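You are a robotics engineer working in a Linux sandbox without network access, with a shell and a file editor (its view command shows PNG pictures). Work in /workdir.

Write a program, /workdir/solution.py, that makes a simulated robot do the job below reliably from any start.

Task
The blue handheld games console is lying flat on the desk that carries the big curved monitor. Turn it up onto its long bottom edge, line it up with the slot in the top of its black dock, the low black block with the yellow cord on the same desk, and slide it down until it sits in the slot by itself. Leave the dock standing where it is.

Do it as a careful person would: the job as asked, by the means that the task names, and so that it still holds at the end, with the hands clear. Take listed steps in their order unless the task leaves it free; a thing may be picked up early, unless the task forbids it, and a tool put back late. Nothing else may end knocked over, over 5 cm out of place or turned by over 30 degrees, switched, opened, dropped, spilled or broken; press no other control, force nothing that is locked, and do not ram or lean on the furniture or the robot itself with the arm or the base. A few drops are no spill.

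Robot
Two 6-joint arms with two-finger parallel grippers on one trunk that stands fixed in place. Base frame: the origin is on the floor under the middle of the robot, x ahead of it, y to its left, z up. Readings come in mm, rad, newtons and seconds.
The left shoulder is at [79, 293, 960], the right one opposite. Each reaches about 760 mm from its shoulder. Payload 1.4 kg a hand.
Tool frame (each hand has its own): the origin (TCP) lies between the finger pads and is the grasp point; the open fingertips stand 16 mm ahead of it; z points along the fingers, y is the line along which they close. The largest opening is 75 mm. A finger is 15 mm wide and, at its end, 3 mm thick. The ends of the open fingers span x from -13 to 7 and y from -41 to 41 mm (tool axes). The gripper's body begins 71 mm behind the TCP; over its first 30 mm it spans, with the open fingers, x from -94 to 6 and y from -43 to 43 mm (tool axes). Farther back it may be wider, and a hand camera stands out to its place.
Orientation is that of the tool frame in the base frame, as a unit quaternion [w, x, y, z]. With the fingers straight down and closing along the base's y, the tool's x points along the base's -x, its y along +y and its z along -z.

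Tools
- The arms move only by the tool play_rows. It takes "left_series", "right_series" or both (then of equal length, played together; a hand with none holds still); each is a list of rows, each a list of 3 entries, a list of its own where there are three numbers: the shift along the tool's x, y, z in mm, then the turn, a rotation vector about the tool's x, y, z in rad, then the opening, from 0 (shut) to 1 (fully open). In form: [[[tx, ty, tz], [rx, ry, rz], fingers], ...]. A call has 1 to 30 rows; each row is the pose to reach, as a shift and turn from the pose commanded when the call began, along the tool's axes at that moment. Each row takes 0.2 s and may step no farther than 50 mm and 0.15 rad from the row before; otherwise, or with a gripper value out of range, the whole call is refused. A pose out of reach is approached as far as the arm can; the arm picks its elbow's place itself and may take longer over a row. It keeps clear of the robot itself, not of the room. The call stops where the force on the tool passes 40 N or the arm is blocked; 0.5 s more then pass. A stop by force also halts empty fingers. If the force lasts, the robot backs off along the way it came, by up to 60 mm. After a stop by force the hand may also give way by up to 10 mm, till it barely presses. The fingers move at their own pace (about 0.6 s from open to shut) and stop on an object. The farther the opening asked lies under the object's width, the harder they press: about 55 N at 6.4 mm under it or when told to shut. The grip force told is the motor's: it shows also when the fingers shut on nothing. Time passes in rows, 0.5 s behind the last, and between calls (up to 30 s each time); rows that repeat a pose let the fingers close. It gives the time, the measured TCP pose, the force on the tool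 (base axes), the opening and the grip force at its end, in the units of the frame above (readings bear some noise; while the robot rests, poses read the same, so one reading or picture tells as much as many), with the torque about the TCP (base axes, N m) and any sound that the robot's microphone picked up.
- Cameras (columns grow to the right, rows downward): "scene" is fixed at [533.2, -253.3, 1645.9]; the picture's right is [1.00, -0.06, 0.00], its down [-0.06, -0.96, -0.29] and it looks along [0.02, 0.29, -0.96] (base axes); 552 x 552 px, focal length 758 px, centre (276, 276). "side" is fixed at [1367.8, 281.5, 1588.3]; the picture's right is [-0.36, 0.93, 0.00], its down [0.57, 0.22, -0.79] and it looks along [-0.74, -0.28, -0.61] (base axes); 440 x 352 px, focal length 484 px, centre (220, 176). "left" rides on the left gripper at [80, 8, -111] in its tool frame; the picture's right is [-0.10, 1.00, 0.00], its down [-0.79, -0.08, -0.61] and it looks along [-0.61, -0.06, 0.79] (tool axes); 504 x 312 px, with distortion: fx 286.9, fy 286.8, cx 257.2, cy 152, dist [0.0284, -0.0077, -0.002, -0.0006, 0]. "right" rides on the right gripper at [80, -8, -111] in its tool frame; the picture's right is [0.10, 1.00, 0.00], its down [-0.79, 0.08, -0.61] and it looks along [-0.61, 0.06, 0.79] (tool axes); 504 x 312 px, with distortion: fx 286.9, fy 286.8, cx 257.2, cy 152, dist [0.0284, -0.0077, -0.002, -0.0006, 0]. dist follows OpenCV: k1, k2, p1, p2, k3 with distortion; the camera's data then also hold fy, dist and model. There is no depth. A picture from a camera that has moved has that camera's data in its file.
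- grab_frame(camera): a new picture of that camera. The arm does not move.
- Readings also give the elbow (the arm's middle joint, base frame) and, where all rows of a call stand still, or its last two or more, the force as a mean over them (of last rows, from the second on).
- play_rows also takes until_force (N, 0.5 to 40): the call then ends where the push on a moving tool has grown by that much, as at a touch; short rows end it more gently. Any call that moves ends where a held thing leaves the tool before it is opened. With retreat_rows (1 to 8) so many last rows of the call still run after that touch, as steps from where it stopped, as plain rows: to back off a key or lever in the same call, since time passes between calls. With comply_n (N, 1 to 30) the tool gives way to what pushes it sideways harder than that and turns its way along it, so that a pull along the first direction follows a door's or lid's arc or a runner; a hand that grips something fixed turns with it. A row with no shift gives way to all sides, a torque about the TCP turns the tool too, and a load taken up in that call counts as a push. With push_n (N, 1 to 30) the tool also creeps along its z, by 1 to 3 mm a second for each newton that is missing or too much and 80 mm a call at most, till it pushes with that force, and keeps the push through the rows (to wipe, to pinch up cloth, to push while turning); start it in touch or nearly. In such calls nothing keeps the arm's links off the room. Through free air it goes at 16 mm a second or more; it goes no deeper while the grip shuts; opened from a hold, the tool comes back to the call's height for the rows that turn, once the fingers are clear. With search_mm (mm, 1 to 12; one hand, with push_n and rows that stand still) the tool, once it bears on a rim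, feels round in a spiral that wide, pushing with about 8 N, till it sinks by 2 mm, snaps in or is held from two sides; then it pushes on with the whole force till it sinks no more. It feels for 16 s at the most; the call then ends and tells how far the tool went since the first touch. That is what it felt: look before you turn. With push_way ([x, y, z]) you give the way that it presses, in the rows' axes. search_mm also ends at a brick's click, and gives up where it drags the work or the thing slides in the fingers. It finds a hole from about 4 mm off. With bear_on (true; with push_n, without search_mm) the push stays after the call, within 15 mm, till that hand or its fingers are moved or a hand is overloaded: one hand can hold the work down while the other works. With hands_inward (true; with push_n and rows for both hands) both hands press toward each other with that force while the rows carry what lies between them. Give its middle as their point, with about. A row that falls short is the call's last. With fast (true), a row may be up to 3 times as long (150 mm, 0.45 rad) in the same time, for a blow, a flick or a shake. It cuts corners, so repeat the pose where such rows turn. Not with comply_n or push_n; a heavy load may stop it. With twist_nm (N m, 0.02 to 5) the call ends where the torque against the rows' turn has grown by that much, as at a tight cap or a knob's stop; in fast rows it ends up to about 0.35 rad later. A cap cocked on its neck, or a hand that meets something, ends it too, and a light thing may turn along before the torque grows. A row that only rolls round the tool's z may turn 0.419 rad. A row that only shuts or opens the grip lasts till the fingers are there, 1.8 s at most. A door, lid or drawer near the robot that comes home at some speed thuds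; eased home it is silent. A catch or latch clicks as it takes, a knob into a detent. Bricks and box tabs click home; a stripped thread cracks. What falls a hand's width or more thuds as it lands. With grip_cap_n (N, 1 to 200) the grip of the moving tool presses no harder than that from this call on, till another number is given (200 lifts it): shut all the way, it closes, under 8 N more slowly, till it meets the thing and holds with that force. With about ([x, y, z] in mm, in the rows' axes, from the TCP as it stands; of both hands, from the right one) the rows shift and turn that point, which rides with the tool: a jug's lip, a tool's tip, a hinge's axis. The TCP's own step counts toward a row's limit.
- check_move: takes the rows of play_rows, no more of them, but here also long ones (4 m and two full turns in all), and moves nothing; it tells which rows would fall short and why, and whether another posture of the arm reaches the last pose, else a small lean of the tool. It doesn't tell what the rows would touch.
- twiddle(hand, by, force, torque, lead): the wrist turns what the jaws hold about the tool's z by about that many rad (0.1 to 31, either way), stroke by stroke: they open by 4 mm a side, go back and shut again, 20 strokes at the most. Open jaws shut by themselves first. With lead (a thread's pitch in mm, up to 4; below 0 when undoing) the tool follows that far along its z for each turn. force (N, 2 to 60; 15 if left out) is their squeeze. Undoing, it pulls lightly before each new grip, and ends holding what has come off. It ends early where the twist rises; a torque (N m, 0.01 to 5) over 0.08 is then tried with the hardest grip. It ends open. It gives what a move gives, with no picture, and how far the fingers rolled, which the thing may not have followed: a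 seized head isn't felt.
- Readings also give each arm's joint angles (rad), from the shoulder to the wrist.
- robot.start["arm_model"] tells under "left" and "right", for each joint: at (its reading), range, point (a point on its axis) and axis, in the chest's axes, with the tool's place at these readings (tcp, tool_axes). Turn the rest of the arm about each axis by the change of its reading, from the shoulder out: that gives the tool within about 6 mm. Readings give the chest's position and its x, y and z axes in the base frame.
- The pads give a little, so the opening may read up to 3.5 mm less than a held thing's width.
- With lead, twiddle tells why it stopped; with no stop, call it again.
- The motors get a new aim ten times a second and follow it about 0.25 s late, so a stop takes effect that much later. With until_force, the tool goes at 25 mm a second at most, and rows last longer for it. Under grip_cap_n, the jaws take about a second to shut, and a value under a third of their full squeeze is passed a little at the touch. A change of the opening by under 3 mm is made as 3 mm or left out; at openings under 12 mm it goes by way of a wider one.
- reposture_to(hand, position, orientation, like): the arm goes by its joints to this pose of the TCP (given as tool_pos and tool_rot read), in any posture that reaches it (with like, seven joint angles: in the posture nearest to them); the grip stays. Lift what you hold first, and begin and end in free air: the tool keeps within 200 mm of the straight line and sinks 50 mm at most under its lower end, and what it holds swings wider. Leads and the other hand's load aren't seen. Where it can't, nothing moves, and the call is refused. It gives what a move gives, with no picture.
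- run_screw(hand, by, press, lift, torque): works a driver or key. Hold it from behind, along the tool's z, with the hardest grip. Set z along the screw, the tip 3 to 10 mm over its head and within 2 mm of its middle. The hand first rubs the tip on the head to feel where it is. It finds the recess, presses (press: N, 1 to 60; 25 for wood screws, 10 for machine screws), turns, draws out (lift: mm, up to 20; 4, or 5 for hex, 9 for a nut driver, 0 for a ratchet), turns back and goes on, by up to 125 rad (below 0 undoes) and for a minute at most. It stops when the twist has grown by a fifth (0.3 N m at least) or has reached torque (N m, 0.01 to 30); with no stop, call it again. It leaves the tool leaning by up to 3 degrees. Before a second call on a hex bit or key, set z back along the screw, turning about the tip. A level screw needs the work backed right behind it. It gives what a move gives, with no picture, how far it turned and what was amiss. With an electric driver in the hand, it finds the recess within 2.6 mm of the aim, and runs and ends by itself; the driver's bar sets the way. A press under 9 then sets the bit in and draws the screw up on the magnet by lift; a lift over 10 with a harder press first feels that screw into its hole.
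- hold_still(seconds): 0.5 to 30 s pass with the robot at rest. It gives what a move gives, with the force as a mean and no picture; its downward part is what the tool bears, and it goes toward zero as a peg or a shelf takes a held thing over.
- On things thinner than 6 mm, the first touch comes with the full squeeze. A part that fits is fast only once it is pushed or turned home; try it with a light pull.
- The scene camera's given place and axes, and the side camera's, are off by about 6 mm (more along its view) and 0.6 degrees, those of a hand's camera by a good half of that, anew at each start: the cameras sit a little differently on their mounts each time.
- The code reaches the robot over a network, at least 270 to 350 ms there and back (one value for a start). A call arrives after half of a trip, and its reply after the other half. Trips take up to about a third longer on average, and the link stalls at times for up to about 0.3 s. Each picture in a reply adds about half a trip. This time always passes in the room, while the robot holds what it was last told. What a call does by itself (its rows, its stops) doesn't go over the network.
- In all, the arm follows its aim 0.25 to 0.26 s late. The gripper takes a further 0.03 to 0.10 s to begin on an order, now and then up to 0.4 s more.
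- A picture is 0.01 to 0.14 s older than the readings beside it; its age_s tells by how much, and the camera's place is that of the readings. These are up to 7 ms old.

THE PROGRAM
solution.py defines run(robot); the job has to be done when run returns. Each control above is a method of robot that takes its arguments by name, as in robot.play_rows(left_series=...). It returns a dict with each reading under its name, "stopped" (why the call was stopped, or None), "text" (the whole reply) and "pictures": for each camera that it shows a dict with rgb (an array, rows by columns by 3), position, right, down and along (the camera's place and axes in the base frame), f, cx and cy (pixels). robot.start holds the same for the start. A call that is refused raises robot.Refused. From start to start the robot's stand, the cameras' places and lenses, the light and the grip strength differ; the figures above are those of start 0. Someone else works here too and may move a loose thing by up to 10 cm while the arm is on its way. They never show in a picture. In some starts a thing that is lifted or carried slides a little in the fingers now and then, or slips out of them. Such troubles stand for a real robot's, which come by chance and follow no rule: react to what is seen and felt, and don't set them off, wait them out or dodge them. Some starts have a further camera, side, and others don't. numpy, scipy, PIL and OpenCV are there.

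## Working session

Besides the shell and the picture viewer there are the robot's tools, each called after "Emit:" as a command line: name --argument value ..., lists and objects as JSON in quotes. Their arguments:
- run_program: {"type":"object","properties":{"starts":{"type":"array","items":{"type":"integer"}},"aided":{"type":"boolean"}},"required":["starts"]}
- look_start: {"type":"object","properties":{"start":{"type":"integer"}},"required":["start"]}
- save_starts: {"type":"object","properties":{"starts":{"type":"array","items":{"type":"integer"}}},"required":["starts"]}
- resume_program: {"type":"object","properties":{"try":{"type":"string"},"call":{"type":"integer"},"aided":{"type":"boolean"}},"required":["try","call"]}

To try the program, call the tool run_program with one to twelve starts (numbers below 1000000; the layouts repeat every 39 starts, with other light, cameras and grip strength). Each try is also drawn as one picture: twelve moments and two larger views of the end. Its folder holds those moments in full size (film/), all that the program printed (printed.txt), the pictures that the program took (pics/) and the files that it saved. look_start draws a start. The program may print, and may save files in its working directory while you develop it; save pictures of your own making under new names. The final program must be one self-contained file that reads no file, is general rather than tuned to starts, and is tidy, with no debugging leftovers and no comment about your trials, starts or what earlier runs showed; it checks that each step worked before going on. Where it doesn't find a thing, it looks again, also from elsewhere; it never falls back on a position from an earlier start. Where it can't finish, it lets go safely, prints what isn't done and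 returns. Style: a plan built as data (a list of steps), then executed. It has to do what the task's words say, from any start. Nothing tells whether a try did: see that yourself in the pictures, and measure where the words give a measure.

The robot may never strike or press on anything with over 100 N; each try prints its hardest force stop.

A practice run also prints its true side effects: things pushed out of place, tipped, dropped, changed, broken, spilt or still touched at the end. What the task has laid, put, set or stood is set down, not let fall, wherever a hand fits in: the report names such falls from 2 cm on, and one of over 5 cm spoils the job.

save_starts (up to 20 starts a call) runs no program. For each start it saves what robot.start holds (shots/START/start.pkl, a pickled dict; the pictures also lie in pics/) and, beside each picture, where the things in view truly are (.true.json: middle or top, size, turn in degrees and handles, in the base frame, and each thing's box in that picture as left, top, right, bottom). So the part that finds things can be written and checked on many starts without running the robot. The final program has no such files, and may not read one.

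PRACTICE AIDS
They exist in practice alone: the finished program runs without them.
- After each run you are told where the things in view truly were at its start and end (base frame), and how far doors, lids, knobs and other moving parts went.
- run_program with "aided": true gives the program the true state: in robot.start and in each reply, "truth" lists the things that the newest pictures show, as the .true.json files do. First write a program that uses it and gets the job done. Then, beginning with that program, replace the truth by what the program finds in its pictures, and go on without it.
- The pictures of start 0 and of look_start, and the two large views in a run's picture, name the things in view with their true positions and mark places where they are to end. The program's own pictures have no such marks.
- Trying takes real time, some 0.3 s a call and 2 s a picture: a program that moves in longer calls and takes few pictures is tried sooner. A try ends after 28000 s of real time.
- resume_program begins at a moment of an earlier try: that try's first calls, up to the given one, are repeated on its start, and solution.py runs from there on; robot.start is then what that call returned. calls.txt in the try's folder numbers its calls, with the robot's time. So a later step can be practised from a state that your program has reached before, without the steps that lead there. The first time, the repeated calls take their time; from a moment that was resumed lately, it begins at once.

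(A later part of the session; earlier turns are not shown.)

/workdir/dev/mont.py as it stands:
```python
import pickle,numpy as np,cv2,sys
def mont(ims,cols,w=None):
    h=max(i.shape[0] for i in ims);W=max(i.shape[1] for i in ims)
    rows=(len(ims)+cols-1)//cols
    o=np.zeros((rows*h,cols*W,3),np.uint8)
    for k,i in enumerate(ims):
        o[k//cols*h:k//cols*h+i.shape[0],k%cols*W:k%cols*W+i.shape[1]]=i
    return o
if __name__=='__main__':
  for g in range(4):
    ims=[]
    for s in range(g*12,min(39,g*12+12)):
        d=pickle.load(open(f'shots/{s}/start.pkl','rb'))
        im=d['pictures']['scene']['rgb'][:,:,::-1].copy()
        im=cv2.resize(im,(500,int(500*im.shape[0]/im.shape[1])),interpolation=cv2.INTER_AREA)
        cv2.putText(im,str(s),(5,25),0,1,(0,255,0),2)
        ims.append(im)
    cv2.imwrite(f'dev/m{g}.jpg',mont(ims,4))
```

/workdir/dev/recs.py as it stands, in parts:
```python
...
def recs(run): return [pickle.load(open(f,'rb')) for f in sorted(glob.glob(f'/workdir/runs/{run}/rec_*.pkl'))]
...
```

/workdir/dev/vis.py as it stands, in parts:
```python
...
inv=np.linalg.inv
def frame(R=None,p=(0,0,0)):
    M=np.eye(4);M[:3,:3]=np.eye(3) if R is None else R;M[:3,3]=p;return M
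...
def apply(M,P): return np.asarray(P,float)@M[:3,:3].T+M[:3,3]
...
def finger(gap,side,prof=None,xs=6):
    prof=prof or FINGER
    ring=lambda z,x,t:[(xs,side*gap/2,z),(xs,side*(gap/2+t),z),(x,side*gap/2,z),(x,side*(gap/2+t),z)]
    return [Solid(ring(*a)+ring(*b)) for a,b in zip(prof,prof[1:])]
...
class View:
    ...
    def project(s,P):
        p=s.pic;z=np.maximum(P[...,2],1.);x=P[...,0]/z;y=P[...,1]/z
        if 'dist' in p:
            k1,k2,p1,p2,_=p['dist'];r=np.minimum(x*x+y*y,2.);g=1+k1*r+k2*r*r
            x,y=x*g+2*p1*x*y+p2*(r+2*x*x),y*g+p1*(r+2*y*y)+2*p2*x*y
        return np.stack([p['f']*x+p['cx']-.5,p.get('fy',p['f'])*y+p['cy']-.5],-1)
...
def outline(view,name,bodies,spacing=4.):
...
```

```bash
cd /workdir; ls; ls dev; wc -l dev/*.py; cat dev/base.py dev/geo.py dev/e1.py
```

```text
dev
pics
runs
shots
solution.py
start0
a.jpg
b.jpg
base.py
cal1.py
cam.py
col.py
e1.py
geo.py
k2.py
k3.py
kin.py
m0.jpg
m1.jpg
m2.jpg
m3.jpg
mont.py
recs.py
show.py
v1.py
v2.py
v3.py
vis.py
   42 dev/base.py
   41 dev/cal1.py
   18 dev/cam.py
   21 dev/col.py
   49 dev/e1.py
   21 dev/geo.py
   14 dev/k2.py
   16 dev/k3.py
   50 dev/kin.py
   18 dev/mont.py
   13 dev/recs.py
   11 dev/show.py
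   18 dev/v1.py
   14 dev/v2.py
   27 dev/v3.py
  157 dev/vis.py
  530 total
import numpy as np, cv2, pickle, json
from scipy.spatial.transform import Rotation as Ro
np.set_printoptions(precision=2,suppress=True,linewidth=200)
def tool(yaw,pitch,roll):
    B=np.array([[0,0,-1],[0,1,0],[1,0,0.]]).T
    return Ro.from_euler('ZYX',[yaw,pitch,roll],degrees=True).as_matrix()@B
def ypr(R):
    B=np.array([[0,0,-1],[0,1,0],[1,0,0.]]).T
    return Ro.from_matrix(R@B.T).as_euler('ZYX',degrees=True)
class Rig:
    def __init__(s,robot):
        s.r=robot;s.last=robot.start;s.open={'left':1.,'right':1.};s.n=0;s.log=[]
    def pose(s,h):
        q=s.last[h+'_tool_rot']
        return np.array(s.last[h+'_tool_pos'],float),Ro.from_quat([q[1],q[2],q[3],q[0]]).as_matrix()
    def take(s,o):
        s.last={**s.last,**o};return o
    def move(s,h,p=None,R=None,step=35,turn=.11,fingers=None,**kw):
        p0,R0=s.pose(h)
        p=p0 if p is None else np.array(p,float);R=R0 if R is None else R
        if fingers is not None: s.open[h]=fingers
        d=R0.T@(p-p0);w=Ro.from_matrix(R0.T@R).as_rotvec()
        n=int(max(1,np.ceil(np.linalg.norm(d)/step),np.ceil(np.linalg.norm(w)/turn)))
        n=min(n,30)
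        rows=[[(d*k/n).tolist(),(w*k/n).tolist(),s.open[h]] for k in range(1,n+1)]
        o=s.take(s.r.play_rows(**{h+'_series':rows},**kw))
        p1,R1=s.pose(h)
        print(h,'move',p,'got',p1,'rot err',np.degrees(Ro.from_matrix(R1@R.T).as_rotvec()),'F',o.get(h+'_contact_force'),'T',o.get(h+'_ft_torque'),'gap',o.get(h+'_finger_gap'),o.get(h+'_finger_force'),'stop',o['stopped'],'q',o.get(h+'_joint angles'))
        return o
    def grip(s,h,f,**kw):
        s.open[h]=f
        o=s.take(s.r.play_rows(**{h+'_series':[[[0,0,0],[0,0,0],f]]*3},**kw))
        print(h,'grip',f,'gap',o.get(h+'_finger_gap'),o.get(h+'_finger_force'),'F',o.get(h+'_contact_force'),o['stopped'],s.pose(h)[0])
        return o
    def look(s,cam,tag=''):
        o=s.take(s.r.grab_frame(camera=cam))
        T={t['name']:t for t in (o.get('truth') or [])} if isinstance(o.get('truth'),list) else o.get('truth')
        rec={k:v for k,v in s.last.items() if k not in('pictures','arm_model')};rec['pic']=o['pictures'][cam];rec['cam']=cam;rec['tag']=tag
        pickle.dump(rec,open(f'rec_{s.n:03d}_{cam}.pkl','wb'));s.n+=1
        if T and isinstance(T,dict) and 'handheld console' in T:
            c=T['handheld console'];print('  truth',cam,tag,[v for k,v in c.items() if k not in('name','box','size')])
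        return o['pictures'][cam],T
def T_(R=None,p=(0,0,0)):
    M=np.eye(4);M[:3,:3]=np.eye(3) if R is None else R;M[:3,3]=p;return M
def rot(seq,a): return Ro.from_euler(seq,a,degrees=True).as_matrix()
inv=np.linalg.inv
def fk(m,q):
    M=np.eye(4);J=[]
    for i in (0,1,3,4,5,6):
        a=np.array(m['axis'][i]);a=a/np.linalg.norm(a);p=np.array(m['point'][i])
        J.append((M[:3,:3]@a,M[:3,:3]@p+M[:3,3]))
        R=Ro.from_rotvec(a*(q[i]-m['at'][i])).as_matrix();M=M@T_(R,p-R@p)
    M=M@T_(np.array(m['tool_axes']).T,m['tcp'])
    J=np.array([np.r_[np.cross(a,M[:3,3]-p),200*a] for a,p in J]).T
    return M,J
def ik(start,h,G,q0,margin=.04):
    m=start['arm_model'][h];G=G.copy();G[:3,3]-=start['chest position'];f=[0,1,3,4,5,6]
    lo,hi=np.array(m['range'])[f].T;lo=lo+margin;hi=hi-margin;lo[2]=max(lo[2],.35);q=np.array(q0,float)
    for k in range(60):
        M,J=fk(m,q);e=np.r_[G[:3,3]-M[:3,3],200*Ro.from_matrix(G[:3,:3]@M[:3,:3].T).as_rotvec()]
        if np.linalg.norm(e)<.3:break
        q[f]=np.clip(q[f]+np.clip(np.linalg.solve(J.T@J+25*np.eye(6),J.T@e),-.3,.3),lo,hi)
    return q,np.linalg.norm(e)
def go(g,h,M,it=1,**kw):
    for k in range(it):
        g.move(h,M[:3,3],M[:3,:3],**kw)
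        p,R=g.pose(h)
        if np.linalg.norm(p-M[:3,3])<2 and Ro.from_matrix(R@M[:3,:3].T).magnitude()<.012:break
def run(robot):
    g=Rig(robot);S=robot.start
    T={t['name']:t for t in S['truth']}
    d=T['console dock'];D=T_(rot('z',d['yaw']),[*d['centre'][:2],720])
    go(g,'left',T_(tool(0,80,0),[330,330,920]))
    go(g,'right',T_(tool(30,60,0),[400,-300,860]))
    _,T=g.look('scene','park')
    G=T_(tool(45,0,90),[-110,-12,0])
    def cons(c,rho,lift=0):
        return T_(rot('z',c['yaw']),[*c['centre'][:2],720+lift])@T_(None,[0,46,0])@T_(rot('x',-rho))@T_(None,[0,-46,9])
    c=c0=T['handheld console']
    def view(target,dirn,dist):
        yaw,pitch=dirn
        R=tool(yaw,pitch+25,0);v=rot('ZY',[yaw,pitch])[:,0]
        return T_(R,target-dist*v-R@[80,8,-111])
    go(g,'left',view(np.array(c['centre']),(-45,30),330));g.look('left','edge')
    go(g,'left',view((D@[-10,0,70,1])[:3],(d['yaw']-70,38),330),step=25);g.look('left','dock')
    for rho in range(0,40,2):
        q,e=ik(S,'right',cons(c,rho)@G,[.1,1.3,0,1.9,-1.4,.9,1.4])
        if e<1:break
    print('rho',rho,q)
    P=T_(None,[0,0,-6])@cons(c,rho)@G
    go(g,'right',T_(None,[-45,-70,70])@cons(c,35)@G);g.look('right','high')
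    go(g,'right',T_(None,[-20,-65,0])@P,2);g.look('right','pre');_,T=g.look('scene','pre')
    c=T['handheld console']
    if np.linalg.norm(np.array(c['centre'])-c0['centre'])>3: print('MOVED',c0,c);return
    for k in range(3):
        go(g,'right',P,3,step=12);g.look('right','in');_,T=g.look('scene','in')
        c=T['handheld console']
        if np.linalg.norm(np.array(c['centre'])-c0['centre'])>8: print('MOVED',c0,c);return
        go(g,'right',T_(None,[0,0,8])@P,step=2,fingers=.45)
        g.grip('right',0)
        if 14<g.last['right_finger_gap']<22:break
        g.grip('right',1);P=T_(None,[-7,0,0])@P
    else: return
    g.look('right','held');g.look('scene','held')
    for r_ in (35,60,90):
        go(g,'right',cons(c,r_,25)@T_(rot('y',-3))@G if r_<60 else cons(c,r_,30)@G,2,step=12,turn=.07)
    g.look('right','up');g.look('left','up');_,T=g.look('scene','up')
    def dk(u,n,z): return D@T_(rot('x',-90),[u,n,12+46+z])@G
    for tag,a in(('side',(-10,-85,15)),('sidehi',(-10,-85,62)),('near',(-10,-25,62))):
        if g.last['right_finger_gap']<10: print('LOST');g.look('scene','lost');return
        go(g,'right',dk(*a),3,step=12,turn=.06)
        g.look('right',tag);g.look('left',tag);g.look('scene',tag)
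```

```bash
cd /workdir; cat dev/vis.py dev/cal1.py dev/recs.py dev/show.py dev/cam.py
```

```text
import numpy as np, cv2
from scipy.spatial import ConvexHull
from scipy.spatial.transform import Rotation as Ro
inv=np.linalg.inv
def frame(R=None,p=(0,0,0)):
    M=np.eye(4);M[:3,:3]=np.eye(3) if R is None else R;M[:3,3]=p;return M
def rot(seq,a): return Ro.from_euler(seq,a,degrees=True).as_matrix()
def apply(M,P): return np.asarray(P,float)@M[:3,:3].T+M[:3,3]
def nudge(M,d):
    return M@frame(Ro.from_rotvec(np.radians(d[3:])).as_matrix(),d[:3])
class Solid:
    def __init__(s,pts):
        h=ConvexHull(np.array(pts,float));s.points=h.points[h.vertices];s.planes=np.unique(h.equations.round(5),axis=0)
    def hides(s,eye,P,margin=0.):
        a=s.planes[:,:3]@eye+s.planes[:,3]-margin;b=(P-eye)@s.planes[:,:3].T
        t=-a/np.where(np.abs(b)<1e-9,1e-9,b)
        enter=np.where(b<0,t,0).max(1);leave=np.where(b>=0,t,1).min(1)
        return enter<np.minimum(leave,1)
def block(lo,hi,bevel=0.):
    c=(np.array(lo)+hi)/2.;h=(np.array(hi)-lo)/2.
    S=np.array([[x,y,z] for x in(-1,1) for y in(-1,1) for z in(-1,1)])
    return Solid(np.vstack([c+S*(h-bevel+bevel*e) for e in np.eye(3)]))
def console(L=235,W=92,H=18,rc=38,re=5,rf=None):
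    pts=[];rf=re if rf is None else rf
    for a in np.radians([0,30,60,90]):
        ins=re*(1-np.cos(a));z=H/2-rf*(1-np.sin(a))
        for t in np.radians(np.arange(0,91,11.25)):
            x=L/2-rc+(rc-ins)*np.cos(t);y=W/2-rc+(rc-ins)*np.sin(t)
            pts+=[(i*x,j*y,k*z) for i in(-1,1) for j in(-1,1) for k in(-1,1)]
    return [Solid(pts)]
def dock(L=170,hf=50,tb=16,tf=16,bev=2.,hb=100,W=60):
    return [block((-L/2,W/2-tb,0),(L/2,W/2,hb),bev),block((-L/2,-W/2,0),(L/2,-W/2+tf,hf),bev),block((-L/2,-W/2+1,0),(L/2,W/2-1,12),1.)]
FINGER=[(16,-5,2.5),(0,-17,5.5),(-11,-26,8.5),(-28,-46,16),(-43,-66,22),(-55,-92,26)]
def finger(gap,side,prof=None,xs=6):
    prof=prof or FINGER
    ring=lambda z,x,t:[(xs,side*gap/2,z),(xs,side*(gap/2+t),z),(x,side*gap/2,z),(x,side*(gap/2+t),z)]
    return [Solid(ring(*a)+ring(*b)) for a,b in zip(prof,prof[1:])]
HAND=[block((-94,-66,-70),(7,66,-55)),block((-94,-45,-90),(7,45,-70)),block((-80,-35,-190),(-8,35,-90))]
class View:
    def __init__(s,name,pic,tool=None):
        s.name=name;s.pic=pic
        M=frame(np.array([pic['right'],pic['down'],pic['along']]).T,pic['position'])
        s.place=M if tool is None else inv(tool)@M
        rgb=cv2.GaussianBlur(pic['rgb'].astype(np.float32),(0,0),.6)
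        s.h,s.w=rgb.shape[:2]
        if tool is None: ref=np.median(rgb.reshape(-1,3),0)*[.86,1,1.14]
        else: ref=rgb[int(.88*s.h):,int(.33*s.w):int(.67*s.w)].mean((0,1))+3
        g=np.clip((ref[2]/ref[0])**.5,.85,1.18);rgb=rgb*np.float32([g,1,1/g]);s.rgb=rgb
        sm=cv2.GaussianBlur(rgb,(0,0),.8)
        blue=np.clip(((sm[...,2]-sm[...,0])/(sm[...,2]+sm[...,0]+20)-.06)/.06,0,1)
        L=rgb.mean(2);L=L*(85/np.median(L))**.5
        s.yellow=((np.minimum(sm[...,0],sm[...,1])-sm[...,2])/(sm[...,1]+30)>.33).astype(np.float32)
        s.like={'blue':blue,'dark':(np.clip((85-L)/40,0,1)*(1-blue)).astype(np.float32)}
        s.log=np.log(rgb+25)
    def project(s,P):
        p=s.pic;z=np.maximum(P[...,2],1.);x=P[...,0]/z;y=P[...,1]/z
        if 'dist' in p:
            k1,k2,p1,p2,_=p['dist'];r=np.minimum(x*x+y*y,2.);g=1+k1*r+k2*r*r
            x,y=x*g+2*p1*x*y+p2*(r+2*x*x),y*g+p1*(r+2*y*y)+2*p2*x*y
        return np.stack([p['f']*x+p['cx']-.5,p.get('fy',p['f'])*y+p['cy']-.5],-1)
    def read(s,im,uv):
        uv=uv.astype(np.float32);return cv2.remap(im,uv[...,0],uv[...,1],cv2.INTER_LINEAR,borderMode=cv2.BORDER_REPLICATE)
def outline(view,name,bodies,spacing=4.):
    "bodies: name -> (pose in camera, solids, kind, margin)"
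    M,solids,kind,_=bodies[name];X=[];N=[];own=[]
    for k,sd in enumerate(solids):
        Pc=apply(M,sd.points)
        if Pc[:,2].min()<15: continue
        ix=cv2.convexHull((Pc[:,:2]/Pc[:,2:]).astype(np.float32),returnPoints=False)[:,0];ix=np.r_[ix,ix[0]]
        uv=view.project(Pc[ix]);d=np.diff(uv,axis=0);ln=np.linalg.norm(d,axis=1)+1e-9;cum=np.r_[0,np.cumsum(ln)]
        t=np.arange(spacing/2,min(cum[-1],4000),spacing);i=np.searchsorted(cum,t)-1;f=((t-cum[i])/ln[i])[:,None]
        za,zb=Pc[ix[i],2:],Pc[ix[i+1],2:];f=f*za/(f*za+(1-f)*zb)
        n=np.c_[d[i,1],-d[i,0]]/ln[i,None];n*=np.sign(((uv[i]-uv[:-1].mean(0))*n).sum(1))[:,None]
        X.append(sd.points[ix[i]]*(1-f)+sd.points[ix[i+1]]*f);N.append(n);own.append(np.full(len(t),k))
    if not X: return np.zeros((0,3)),np.zeros((0,2))
    X,N,own=np.vstack(X),np.vstack(N),np.concatenate(own)
    Pc=apply(M,X);uv=view.project(Pc)
    ok=(uv>3).all(1)&(uv[:,0]<view.w-4)&(uv[:,1]<view.h-4)
    out=Pc+np.c_[N,0*N[:,0]]*(Pc[:,2:]*2.5/view.pic['f'])
    for other,(Mo,sds,ko,margin) in bodies.items():
        Mi=inv(Mo);eye=Mi[:3,3]
        for k,sd in enumerate(sds):
            if ko==kind: ok&=~(sd.hides(eye,apply(Mi,out*4),margin*(other!=name))&((own!=k)|(other!=name)))
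            else: ok&=~sd.hides(eye,apply(Mi,Pc*(1-(margin+1)/np.linalg.norm(Pc,axis=1)[:,None])),margin)
    return X[ok],N[ok]
def find_edges(view,kind,uv,N,reach):
    t=np.arange(-reach-3,reach+3.1,.5)
    G=uv[:,None]+t[None,:,None]*N[:,None]
    like=view.read(view.like[kind],G);lg=view.read(view.log,G)
    d=lg[:,7:-5]-lg[:,5:-7];grad=np.linalg.norm(d,axis=2)
    inside,outside=like[:,:-12],like[:,12:]
    if kind=='blue': score=grad*inside*(1.05-outside)
    else:
        rise=np.maximum(view.read(view.log,G).mean(2)[:,12:]-lg.mean(2)[:,:-12],0)
        score=grad*inside*np.clip(np.maximum(rise*4,inside-outside),0,1)
    score=score*(1-view.read(view.yellow,G)[:,12:])
    t=t[6:-6];k=np.argmax(np.sqrt(score)*np.exp(-.5*(t/reach)**2),axis=1);r=np.arange(len(k))
    near=np.clip(k[:,None]+np.arange(-2,3),0,len(t)-1);g=grad[r[:,None],near]**3+1e-9
    return (t[near]*g).sum(1)/g.sum(1),np.clip((score[r,k]-.04)/.12,0,1)*(k>0)*(k<len(t)-1)
def refine(state,views,model,spread,reaches=(10,7,5,3,3),prior=None):
    "model(state,view)->bodies; spread: name -> six sigmas"
    state=dict(state);prior=prior or dict(state);names=list(spread);sig=np.concatenate([spread[n] for n in names]).astype(float)
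    free=np.flatnonzero(sig>0)
    def off(n):
        D=inv(prior[n])@state[n];return np.r_[D[:3,3],np.degrees(Ro.from_matrix(D[:3,:3]).as_rotvec())]
    for reach in reaches:
        obs=[]
        for v in views:
            B=model(state,v)
            for name in v.targets:
                X,N=outline(v,name,B)
                if len(X)<3: continue
                uv=v.project(apply(B[name][0],X));t,w=find_edges(v,B[name][2],uv,N,reach)
                obs.append((v,name,X,N,uv+t[:,None]*N,w))
        def resid(st):
            Bs={id(v):model(st,v) for v in views}
            return np.concatenate([((v.project(apply(Bs[id(v)][n][0],X))-m)*N).sum(1) for v,n,X,N,m,w in obs])
        if not obs: return state,{}
        w0=np.concatenate([o[5] for o in obs]);r=resid(state)
        J=np.array([(resid({**state,names[i//6]:nudge(state[names[i//6]],np.eye(6)[i%6]*.02)})-r)/.02 for i in free]).T
        x0=np.concatenate([off(n) for n in names])[free];x=np.zeros(len(free))
        for k in range(8):
            c=max(.7,reach/3*.75**k);w=w0/(1+((r+J@x)/c)**2)**2/2.**2
            x=-np.linalg.solve(J.T@(J*w[:,None])+np.diag(sig[free]**-2),J.T@(w*r)+x0/sig[free]**2)
        full=np.zeros(len(sig));full[free]=x
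        for i,n in enumerate(names): state[n]=nudge(state[n],full[6*i:6*i+6])
    r=resid(state);fit={};i=0
    for v,n,X,N,m,w in obs:
        e=r[i:i+len(X)];i+=len(X);fit[v.name,n]=(float((w*np.exp(-.5*e**2)).mean()),len(X),float(np.average(np.minimum(np.abs(e),1.5),weights=w+1e-9)),float(np.average(np.clip(e,-1.5,1.5),weights=w+1e-9)))
    return state,fit
def search(state,view,model,name,moves,pivot=np.eye(4),keep=3):
    "best of the nudges `moves` of state[name], judged by colours either side of the outlines"
    moved=lambda d:{**state,name:nudge(state[name]@pivot,d)@inv(pivot)}
    B=model(state,view);tot=np.zeros(len(moves));Bs=[model(moved(e),view) for e in np.eye(6)];shift=[]
    for n in view.targets:
        X,N=outline(view,n,B,7.)
        if not len(X): continue
        uv=view.project(apply(B[n][0],X))
        J=np.array([view.project(apply(b[n][0],X))-uv for b in Bs]);G=np.tensordot(moves,J,1);like=view.like[B[n][2]]
        shift.append(G[:,::4]);G=G+uv
        tot+=(view.read(like,G-3*N)*(1-view.read(like,G+3*N))).sum(1)
    if not shift: return [state]
    shift=np.concatenate(shift,1);out=[]
    for k in range(keep):
        i=np.argmax(tot);out.append(moved(moves[i]));tot[np.linalg.norm(shift-shift[i],axis=2).max(1)<8]=-1
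    return out
def grid(*axes): return np.stack(np.meshgrid(*[np.atleast_1d(a) for a in axes]),-1).reshape(-1,6).astype(float)
def draw(state,view,model,sc=2):
    im=cv2.resize((255*(view.pic['rgb'][:,:,::-1]/255.)**.65).astype(np.uint8),None,fx=sc,fy=sc,interpolation=cv2.INTER_CUBIC)
    B=model(state,view)
    for n in view.targets:
        X,N=outline(view,n,B)
        if not len(X): continue
        uv=view.project(apply(B[n][0],X));t,w=find_edges(view,B[n][2],uv,N,3)
        for a,tt,ww in zip(uv,t,w):
            cv2.circle(im,tuple(((a+.5)*sc-.5).round().astype(int).tolist()),1,(0,255,0) if ww>.3 and abs(tt)<1 else (0,255,255) if ww>.3 else (0,0,255),-1)
    return im
import sys;sys.path.insert(0,'/workdir/dev')
from vis import *;from recs import *;import functools,time
np.set_printoptions(precision=2,suppress=True,linewidth=200)
def toolpose(r,h):
    q=r[h+'_tool_rot'];return frame(Ro.from_quat([*q[1:],q[0]]).as_matrix(),r[h+'_tool_pos'])
fing=functools.lru_cache(None)(lambda g:finger(g,1)+finger(g,-1))
SH={'console':console(),'dock':dock()}
def mkview(r):
    v=View(r['cam'],r['pic'],toolpose(r,r['cam']) if r['cam']!='scene' else None);v.r=r;v.targets=['console','dock'];return v
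def model(st,v):
    cam=st[v.name+'cam'];C=inv(cam)
    B={'console':(C@st['console'],SH['console'],'blue',0),'dock':(C@st['dock'],SH['dock'],'dark',0)}
    if v.name!='scene': B['own']=(inv(v.place),fing(round(v.r[v.name+'_finger_gap']))+HAND[:1],'dark',4)
    return B
data=[]
for s in range(12):
    rs=recs(f'007_start{s}');T=truth(rs[0]);c=T['handheld console'];d=T['console dock']
    for r in rs[:4]:
        v=mkview(r);st={'console':frame(rot('z',c['yaw']),c['centre']),'dock':frame(rot('z',d['yaw']),[*d['centre'][:2],720])}
        n=v.name+'cam';st[n]=v.place if v.name=='scene' else toolpose(r,v.name)@v.place
        if r['tag'] in('edge','high'): v.targets=['console']
        if r['tag']=='high':continue
        s0=dict(st)
        a=np.arange(-9,9.1,.75) if v.name!='scene' else np.arange(-2,2,.2)
        c=search(st,v,model,n,grid(0,0,[-15,0,15],a,a,[-8,-4,0,4,8]) if v.name!='scene' else grid(0,0,0,a,a,0))
        st,fit=max((refine(x,[v],model,{n:[15]*3+[4]*3},prior=s0) for x in c),key=lambda o:sum(f[0]*f[1] for f in o[1].values()))
        data.append((v,st,s0,n))
def score(kind,sel=None):
    tot=[]
    for v,st,s0,n in data:
        st,fit=refine(st,[v],model,{n:[15]*3+[4]*3},reaches=(3,3),prior=s0)
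        tot+=[(v.name=='scene',)+f for k,f in fit.items() if k[1]==kind]
    t=np.array(tot,float);return [np.average(t[t[:,0]==k][:,[1,3,4]],0,t[t[:,0]==k][:,2]).round(3).tolist() for k in(0,1)]
if __name__=='__main__':
  for tag in('park','edge','dock'):
    print(tag,[[round(x[0],2) for x in refine(st,[v],model,{n:[15]*3+[4]*3},reaches=(3,),prior=s0)[1].values()] for v,st,s0,n in data if v.r['tag']==tag])
  for kw in [{}]+[{'rc':x} for x in(34,36,40,42)]+[{'re':x} for x in(2,3,4,6)]+[{'H':x} for x in(16,20)]+[{'L':233},{'L':237},{'W':90},{'W':94}]:
    SH['console']=console(**kw);print(kw,score('console'))
  SH['console']=console()
  for kw in [{}]+[{'hf':x} for x in(42,46,54,58)]+[{'tb':x} for x in(14,18)]+[{'tf':x} for x in(14,18)]+[{'bev':x} for x in(1,3)]:
    SH['dock']=dock(**kw);print(kw,score('dock'))
import sys,glob,pickle,cv2,numpy as np
sys.path.insert(0,'/workdir/dev')
from mont import mont
def recs(run): return [pickle.load(open(f,'rb')) for f in sorted(glob.glob(f'/workdir/runs/{run}/rec_*.pkl'))]
def truth(r): return {t['name']:t for t in r.get('truth') or []}
if __name__=='__main__':
    out,cols,sc=sys.argv[1],int(sys.argv[2]),float(sys.argv[3]);sel=sys.argv[4].split(',');ims=[]
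    for run in sys.argv[5:]:
        for r in recs(run):
            if r['cam']+':'+r['tag'] in sel or r['cam']+':*' in sel:
                im=(255*(r['pic']['rgb'][:,:,::-1]/255.)**.7).astype(np.uint8);im=cv2.resize(im,None,fx=sc,fy=sc,interpolation=cv2.INTER_AREA if sc<1 else cv2.INTER_CUBIC)
                cv2.putText(im,run[4:]+' '+r['tag'],(4,14),0,.5,(0,255,0),1);ims.append(im)
    cv2.imwrite(out,mont(ims,cols))
import sys,glob,cv2,numpy as np
sys.path.insert(0,'/workdir/dev')
from mont import mont
# show.py out cols scale gamma files...
out,cols,sc,g=sys.argv[1],int(sys.argv[2]),float(sys.argv[3]),float(sys.argv[4])
ims=[]
for f in sys.argv[5:]:
    im=cv2.imread(f);im=(255*(im/255.)**g).astype(np.uint8)
    im=cv2.resize(im,None,fx=sc,fy=sc,interpolation=cv2.INTER_CUBIC if sc>1 else cv2.INTER_AREA)
    cv2.putText(im,f.split('/')[-1][:-4],(4,14),0,.5,(0,255,0),1);ims.append(im)
cv2.imwrite(out,mont(ims,cols))
import numpy as np,cv2,pickle,json
def proj(p,P):
    P=np.asarray(P,float);d=P-np.asarray(p['position'])
    z=d@np.asarray(p['along']);x=d@np.asarray(p['right'])/z;y=d@np.asarray(p['down'])/z
    if 'dist' in p:
        k1,k2,p1,p2,k3=p['dist'];r=x*x+y*y;s=1+k1*r+k2*r*r+k3*r**3
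        x,y=x*s+2*p1*x*y+p2*(r+2*x*x),y*s+p1*(r+2*y*y)+2*p2*x*y
    return np.stack([p['f']*x+p['cx'],p.get('fy',p['f'])*y+p['cy']],-1)
def rect(p,z,x0,x1,y0,y1,s):
    # picture up = +x, left = +y
    xs=np.arange(x1,x0,-1/s);ys=np.arange(y1,y0,-1/s)
    X,Y=np.meshgrid(xs,ys,indexing='ij')
    uv=proj(p,np.stack([X,Y,np.full_like(X,z)],-1)).astype(np.float32)
    return cv2.remap(p['rgb'],uv[...,0]-.5,uv[...,1]-.5,cv2.INTER_CUBIC)
def load(s):
    d=pickle.load(open(f'/workdir/shots/{s}/start.pkl','rb'))
    t=json.load(open(f'/workdir/shots/{s}/pics/000_scene.true.json'))
    return d,{x['name']:x for x in t['things']}
```

```bash
cd /workdir/dev; sed -i 's/        c=search(st,v,model,n/        cand=search(st,v,model,n/; s/for x in c),key/for x in cand),key/' cal1.py; time python cal1.py
```

```text
park [[0.86, 0.74], [0.65, 0.82], [0.56, 0.9], [0.81, 0.82], [0.66, 0.76], [0.62, 0.93], [0.79, 0.83], [0.82, 0.72], [0.81, 0.78], [0.74, 0.8], [0.79, 0.5], [0.71, 0.9]]
edge [[0.75], [0.73], [0.74], [0.67], [0.71], [0.7], [0.46], [0.7], [0.59], [0.7], [0.58], [0.73]]
dock [[0.65, 0.85], [0.71, 0.84], [0.74, 0.85], [0.62, 0.83], [0.75, 0.84], [0.7, 0.81], [0.65, 0.83], [0.7, 0.84], [0.7, 0.84], [0.68, 0.84], [0.55, 0.86], [0.68, 0.85]]
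{} [[0.675, 0.371, 0.154], [0.75, 0.491, 0.337]]
{'rc': 34} [[0.619, 0.496, 0.228], [0.635, 0.678, 0.531]]
{'rc': 36} [[0.651, 0.425, 0.193], [0.691, 0.597, 0.446]]
{'rc': 40} [[0.689, 0.35, 0.096], [0.791, 0.392, 0.227]]
{'rc': 42} [[0.689, 0.348, 0.022], [0.796, 0.386, 0.138]]
{'re': 2} [[0.602, 0.506, 0.336], [0.679, 0.615, 0.503]]
{'re': 3} [[0.629, 0.46, 0.286], [0.705, 0.57, 0.458]]
{'re': 4} [[0.653, 0.416, 0.225], [0.73, 0.529, 0.398]]
{'re': 6} [[0.698, 0.326, 0.079], [0.759, 0.477, 0.273]]
{'H': 16} [[0.699, 0.317, 0.008], [0.76, 0.475, 0.272]]
{'H': 20} [[0.626, 0.466, 0.288], [0.725, 0.536, 0.403]]
{'L': 233} [[0.695, 0.336, 0.102], [0.772, 0.44, 0.197]]
{'L': 237} [[0.657, 0.405, 0.201], [0.675, 0.604, 0.427]]
{'W': 90} [[0.695, 0.343, 0.071], [0.727, 0.556, -0.061]]
{'W': 94} [[0.643, 0.439, 0.239], [0.61, 0.756, 0.628]]
{} [[0.841, 0.217, 0.02], [0.779, 0.455, 0.3]]
{'hf': 42} [[0.847, 0.212, 0.005], [0.799, 0.446, 0.291]]
{'hf': 46} [[0.844, 0.213, 0.012], [0.789, 0.455, 0.308]]
{'hf': 54} [[0.838, 0.222, 0.025], [0.77, 0.449, 0.292]]
{'hf': 58} [[0.836, 0.226, 0.032], [0.768, 0.448, 0.292]]
{'tb': 14} [[0.839, 0.215, 0.016], [0.796, 0.41, 0.222]]
{'tb': 18} [[0.81, 0.313, 0.018], [0.75, 0.486, 0.322]]
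{'tf': 14} [[0.839, 0.218, 0.014], [0.785, 0.444, 0.281]]
{'tf': 18} [[0.841, 0.217, 0.015], [0.773, 0.455, 0.301]]
{'bev': 1} [[0.807, 0.332, 0.088], [0.748, 0.505, 0.365]]
{'bev': 3} [[0.833, 0.256, 0.018], [0.808, 0.406, 0.237]]
real	0m12.093s
user	0m13.420s
sys	0m0.758s
```

```bash
cd /workdir/dev; python recs.py a.jpg 4 0.9 'left:edge,left:dock,right:high,right:pre,right:in,right:held,right:up,left:up,right:side,left:side,right:near,left:near,scene:park,scene:held,scene:up,scene:near' 007_start1
```

```text
(no output)
```

View /workdir/dev/a.jpg

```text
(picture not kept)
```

```bash
cd /workdir; ls runs/007_start1 | head -50; tail -32 runs/007_start1/log.txt 2>/dev/null | cut -c1-210 || tail -30 runs/007_start1/printed.txt | cut -c1-200; cat dev/e1.py >/dev/null; tail -20 solution.py | head -5; python - <<'E'
import sys;sys.path.insert(0,'/workdir/dev')
from recs import *
r=recs('007_start1')[-1];print(r['truth']);print({k:v for k,v in r['pic'].items() if k!='rgb'})
E
```

```text
calls.txt
film
film.png
log.txt
pics
printed.txt
rec_000_scene.pkl
rec_001_left.pkl
rec_002_left.pkl
rec_003_right.pkl
rec_004_right.pkl
rec_005_scene.pkl
rec_006_right.pkl
rec_007_scene.pkl
rec_008_right.pkl
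rec_009_scene.pkl
rec_010_right.pkl
rec_011_left.pkl
rec_012_scene.pkl
rec_013_right.pkl
rec_014_left.pkl
rec_015_scene.pkl
rec_016_right.pkl
rec_017_left.pkl
rec_018_scene.pkl
rec_019_right.pkl
rec_020_left.pkl
rec_021_scene.pkl
solution.py
left move [330. 330. 920.] got [331.7 330.8 920.8] rot err [0.08 0.24 0.35] F [-1.2, -0.4, 1.0] T [0.05, 0.11, 0.06] gap 75.1 0.1 stop None q [-0.106, 0.04, 0.0, 2.005, 0.925, 1.555, -0.099]
right move [ 400. -300.  860.] got [ 398.8 -301.7  860.3] rot err [-0.12  0.46  0.  ] F [4.2, -2.2, 0.2] T [-0.02, 0.08, 0.08] gap 75.1 0.0 stop None q [-0.079, 0.127, 0.0, 2.215, 0.363, 1.286, -0.539]
left move [523.62  39.07 848.96] got [519.6  42.2 852.6] rot err [-0.11  0.18  0.2 ] F [-8.0, 4.4, 0.5] T [0.07, 0.06, 0.05] gap 75.1 0.1 stop None q [0.476, 0.709, 0.0, 1.447, 0.4, 1.395, -0.251]
left move [510.99 266.95 930.59] got [511.2 261.9 919.9] rot err [ 0.19  0.64 -0.45] F [-6.0, -1.1, -3.1] T [-0.05, -0.04, 0.03] gap 75.1 0.1 stop None q [0.033, 0.517, 0.0, 1.421, 0.846, 1.274, -0.653]
right move [ 485.   -132.35  830.64] got [ 487.6 -130.9  837. ] rot err [ 0.21 -1.    0.09] F [0.4, -0.4, 4.0] T [-0.04, 0.09, 0.08] gap 75.1 0.1 stop None q [0.136, 0.588, 0.0, 2.34, -0.897, 1.07, 0.869]
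right move [ 510.   -140.56  732.93] got [ 508.5 -139.4  737. ] rot err [-2.33  0.97 -0.16] F [-1.3, 0.4, 3.5] T [-0.06, 0.03, -0.06] gap 75.1 0.1 stop None q [0.044, 1.271, 0.0, 2.039, -1.52, 0.853, 1.285]
right move [ 510.   -140.56  732.93] got [ 511.1 -139.7  738. ] rot err [-2.31  0.61 -0.12] F [-0.6, 1.4, 2.3] T [-0.04, -0.01, -0.04] gap 75.1 0.0 stop None q [0.042, 1.272, 0.0, 2.03, -1.518, 0.85, 1.285]
right move [530.   -75.56 732.93] got [528.8 -77.8 735.3] rot err [ 0.66 -0.49  0.35] F [-2.6, -0.3, 2.5] T [-0.02, -0.1, 0.0] gap 75.1 0.1 stop None q [0.194, 1.353, 0.0, 1.874, -1.524, 0.983, 1.377]
right move [530.   -75.56 732.93] got [529.2 -76.2 731.7] rot err [0.24 0.19 0.08] F [-0.4, -1.0, 1.5] T [0.03, 0.02, 0.04] gap 75.1 0.1 stop None q [0.199, 1.353, 0.0, 1.871, -1.506, 0.997, 1.372]
right move [530.   -75.56 740.93] got [527.9 -75.4 730.4] rot err [-0.2   1.21 -0.37] F [1.3, -1.4, -2.4] T [0.0, 0.11, 0.01] gap 33.5 0.0 stop None q [0.204, 1.342, 0.0, 1.885, -1.489, 1.007, 1.372]
right move [530.15 -65.65 780.92] got [529.9 -65.9 770.5] rot err [-0.28  2.23 -0.04] F [4.5, 0.9, -7.5] T [0.18, -0.21, 0.08] gap 17.8 59.3 stop None q [0.278, 0.929, 0.0, 2.028, -0.93, 1.175, 0.918]
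right move [530.15 -65.65 780.92] got [524.8 -68.  771.7] rot err [-0.88  2.21 -0.3 ] F [5.2, 1.2, -6.0] T [0.12, 0.07, 0.08] gap 17.8 58.6 stop None q [0.279, 0.909, 0.0, 2.058, -0.935, 1.185, 0.911]
right move [530.   -41.21 804.73] got [519.7 -47.3 792. ] rot err [-1.2   2.22 -0.28] F [-1.9, 0.1, -5.9] T [0.12, 0.01, -0.03] gap 17.8 58.7 stop None q [0.447, 0.714, 0.0, 1.929, -0.368, 1.564, 0.675]
right move [530.   -41.21 804.73] got [521.  -45.1 794.2] rot err [-1.33  2.14  0.03] F [0.9, 0.7, -6.3] T [0.05, 0.22, -0.05] gap 17.8 58.9 stop None q [0.45, 0.712, 0.0, 1.916, -0.358, 1.562, 0.674]
right move [530. -11. 808.] got [532.1  -8.4 823.9] rot err [ 1.22 -1.41  1.25] F [-8.3, -6.9, -1.7] T [0.18, 0.32, 0.01] gap 17.8 59.0 stop None q [0.644, 0.789, 0.0, 1.518, 0.12, 1.993, 0.471]
right move [530. -11. 808.] got [530.4 -11.5 807.2] rot err [-0.22  0.18  0.53] F [-8.5, -7.2, -2.0] T [0.11, 0.29, 0.01] gap 17.8 58.5 stop None q [0.644, 0.829, 0.0, 1.497, 0.141, 2.004, 0.478]
right move [561.95  53.61 805.  ] got [563.4  50.7 808.2] rot err [-1.06 -0.33 -1.43] F [-5.4, -4.3, -1.9] T [-0.06, 0.26, -0.05] gap 17.8 58.7 stop None q [0.637, 1.002, 0.0, 1.185, 0.183, 1.705, 0.11]
right move [561.95  53.61 805.  ] got [561.1  52.9 803.6] rot err [-0.48  0.53  0.06] F [-2.4, -1.7, -2.2] T [-0.16, 0.37, -0.07] gap 17.8 58.7 stop None q [0.634, 1.009, 0.0, 1.183, 0.182, 1.672, 0.101]
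right move [561.95  53.61 805.  ] got [562.8  54.  804.8] rot err [-0.14 -0.13  0.24] F [2.3, 1.4, -1.4] T [-0.2, 0.38, -0.07] gap 17.8 59.0 stop None q [0.634, 1.009, 0.0, 1.189, 0.164, 1.674, 0.098]
right move [561.95  53.61 852.  ] got [556.4  49.8 833.1] rot err [-0.9   0.95  0.17] F [0.6, -1.0, -5.7] T [-0.09, 0.2, 0.03] gap 17.8 58.9 stop None q [0.635, 0.944, 0.0, 1.18, 0.258, 1.674, 0.099]
right move [561.95  53.61 852.  ] got [560.1  51.2 849.8] rot err [-0.35  0.45  0.09] F [1.3, 1.9, -5.2] T [-0.14, 0.26, 0.03] gap 17.8 59.6 stop None q [0.632, 0.93, 0.0, 1.143, 0.297, 1.67, 0.099]
right move [561.95  53.61 852.  ] got [560.9  52.8 852.9] rot err [ 0.03  0.33 -0.15] F [-1.6, -1.1, -5.5] T [-0.17, 0.27, 0.05] gap 17.8 59.7 stop None q [0.634, 0.929, 0.0, 1.134, 0.302, 1.672, 0.108]
right move [533.78 106.59 852.  ] got [540.8 106.5 872.4] rot err [ 0.73 -1.87  0.43] F [-8.0, -7.8, -3.9] T [-0.13, 0.24, 0.08] gap 17.8 58.5 stop None q [0.737, 0.97, 0.0, 0.998, 0.367, 1.749, 0.164]
right move [533.78 106.59 852.  ] got [536.  107.4 853.2] rot err [ 0.18 -0.27 -0.15] F [-10.2, -10.4, -3.3] T [-0.06, 0.22, 0.08] gap 17.8 58.7 stop None q [0.744, 1.002, 0.0, 0.998, 0.367, 1.751, 0.183]
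right move [533.78 106.59 852.  ] got [535.1 107.5 852.5] rot err [ 0.16 -0.16 -0.14] F [7.8, 6.0, -2.6] T [-0.24, 0.39, 0.07] gap 17.8 58.8 stop None q [0.744, 1.0, 0.0, 1.004, 0.363, 1.751, 0.183]
    c=T['handheld console']
    if np.linalg.norm(np.array(c['centre'])-c0['centre'])>3: print('MOVED',c0,c);return
    for k in range(3):
        go(g,'right',P,3,step=12);g.look('right','in');_,T=g.look('scene','in')
        c=T['handheld console']
[{'name': 'handheld console', 'centre': [628.0, 150.0, 824.0], 'size': [235.0, 18.0, 92.0], 'yaw': 26.0, 'tilt': 5, 'foot_top_z': [768.0, 880.0]}, {'name': 'console dock slot', 'top': [628.0, 185.0, 732.0], 'size': [180.0, 28.0], 'yaw': 28.0}, {'name': 'console dock', 'centre': [628.0, 185.0, 770.0], 'size': [170.0, 60.0, 100.0], 'yaw': 28.0, 'tilt': 0, 'foot_top_z': [720.0, 820.0]}, {'name': 'coiled earphone lead', 'centre': [900.0, -20.0, 724.0], 'size': [62.0, 62.0, 9.0], 'yaw': 117.0, 'tilt': 0, 'foot_top_z': [720.0, 729.0]}, {'name': 'round marker', 'centre': [901.0, 275.0, 729.0], 'size': [111.0, 16.0, 14.0], 'yaw': -60.0, 'tilt': 0, 'foot_top_z': [722.0, 736.0]}, {'name': 'round marker', 'centre': [941.0, 151.0, 729.0], 'size': [111.0, 16.0, 14.0], 'yaw': -15.0, 'tilt': 0, 'foot_top_z': [722.0, 736.0]}]
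{'position': array([ 301.7, -103. , 2078.4]), 'right': array([-0.1815, -0.9834,  0.    ]), 'down': array([-0.9636,  0.1779, -0.1996]), 'along': array([ 0.1963, -0.0362, -0.9799]), 'f': 680.5, 'cx': 276.0, 'cy': 276.0, 'age_s': 0.129}
```

```bash
cd /workdir/dev; cat > f1.py <<'E'
import sys;sys.path.insert(0,'/workdir/dev')
from vis import *;from recs import *
def toolpose(r,h):
    q=r[h+'_tool_rot'];return frame(Ro.from_quat([*q[1:],q[0]]).as_matrix(),r[h+'_tool_pos'])
ims=[]
for s in (0,1,2,3):
  for r in recs(f'007_start{s}'):
    if r['cam']=='right' and r['tag'] in('high','pre'):
        v=View('right',r['pic'],toolpose(r,'right'))
        sc=2
        im=cv2.resize((255*(r['pic']['rgb'][:,:,::-1]/255.)**.55).astype(np.uint8),None,fx=sc,fy=sc,interpolation=cv2.INTER_CUBIC)
        B={'f':(inv(v.place),finger(75.1,1)+finger(75.1,-1),'dark',0)}
        X,N=outline(v,'f',B,3);uv=v.project(apply(B['f'][0],X))
        for a in uv: cv2.circle(im,tuple(((a+.5)*sc-.5).round().astype(int).tolist()),1,(0,255,0),-1)
        ims.append(im[150:560,60:960])
        print(s,v.place[:3,3].round(1),r['pic']['f'],r['pic']['cx'],r['pic']['cy'])
cv2.imwrite('a.jpg',mont(ims,2))
E
python f1.py
```

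```text
0 [  81.2   -8.4 -111.5] 286.9 257.2 152.0
0 [  80.8   -8.2 -111.6] 286.9 257.2 152.0
1 [  81.7   -8.4 -109.6] 286.9 257.2 152.0
1 [  81.6   -8.6 -109.6] 286.9 257.2 152.0
2 [  80.1   -8.4 -110.4] 286.9 257.2 152.0
2 [  80.    -8.1 -110.3] 286.9 257.2 152.0
3 [  80.5   -8.8 -111.2] 286.9 257.2 152.0
3 [  79.9   -8.3 -111.5] 286.9 257.2 152.0
```

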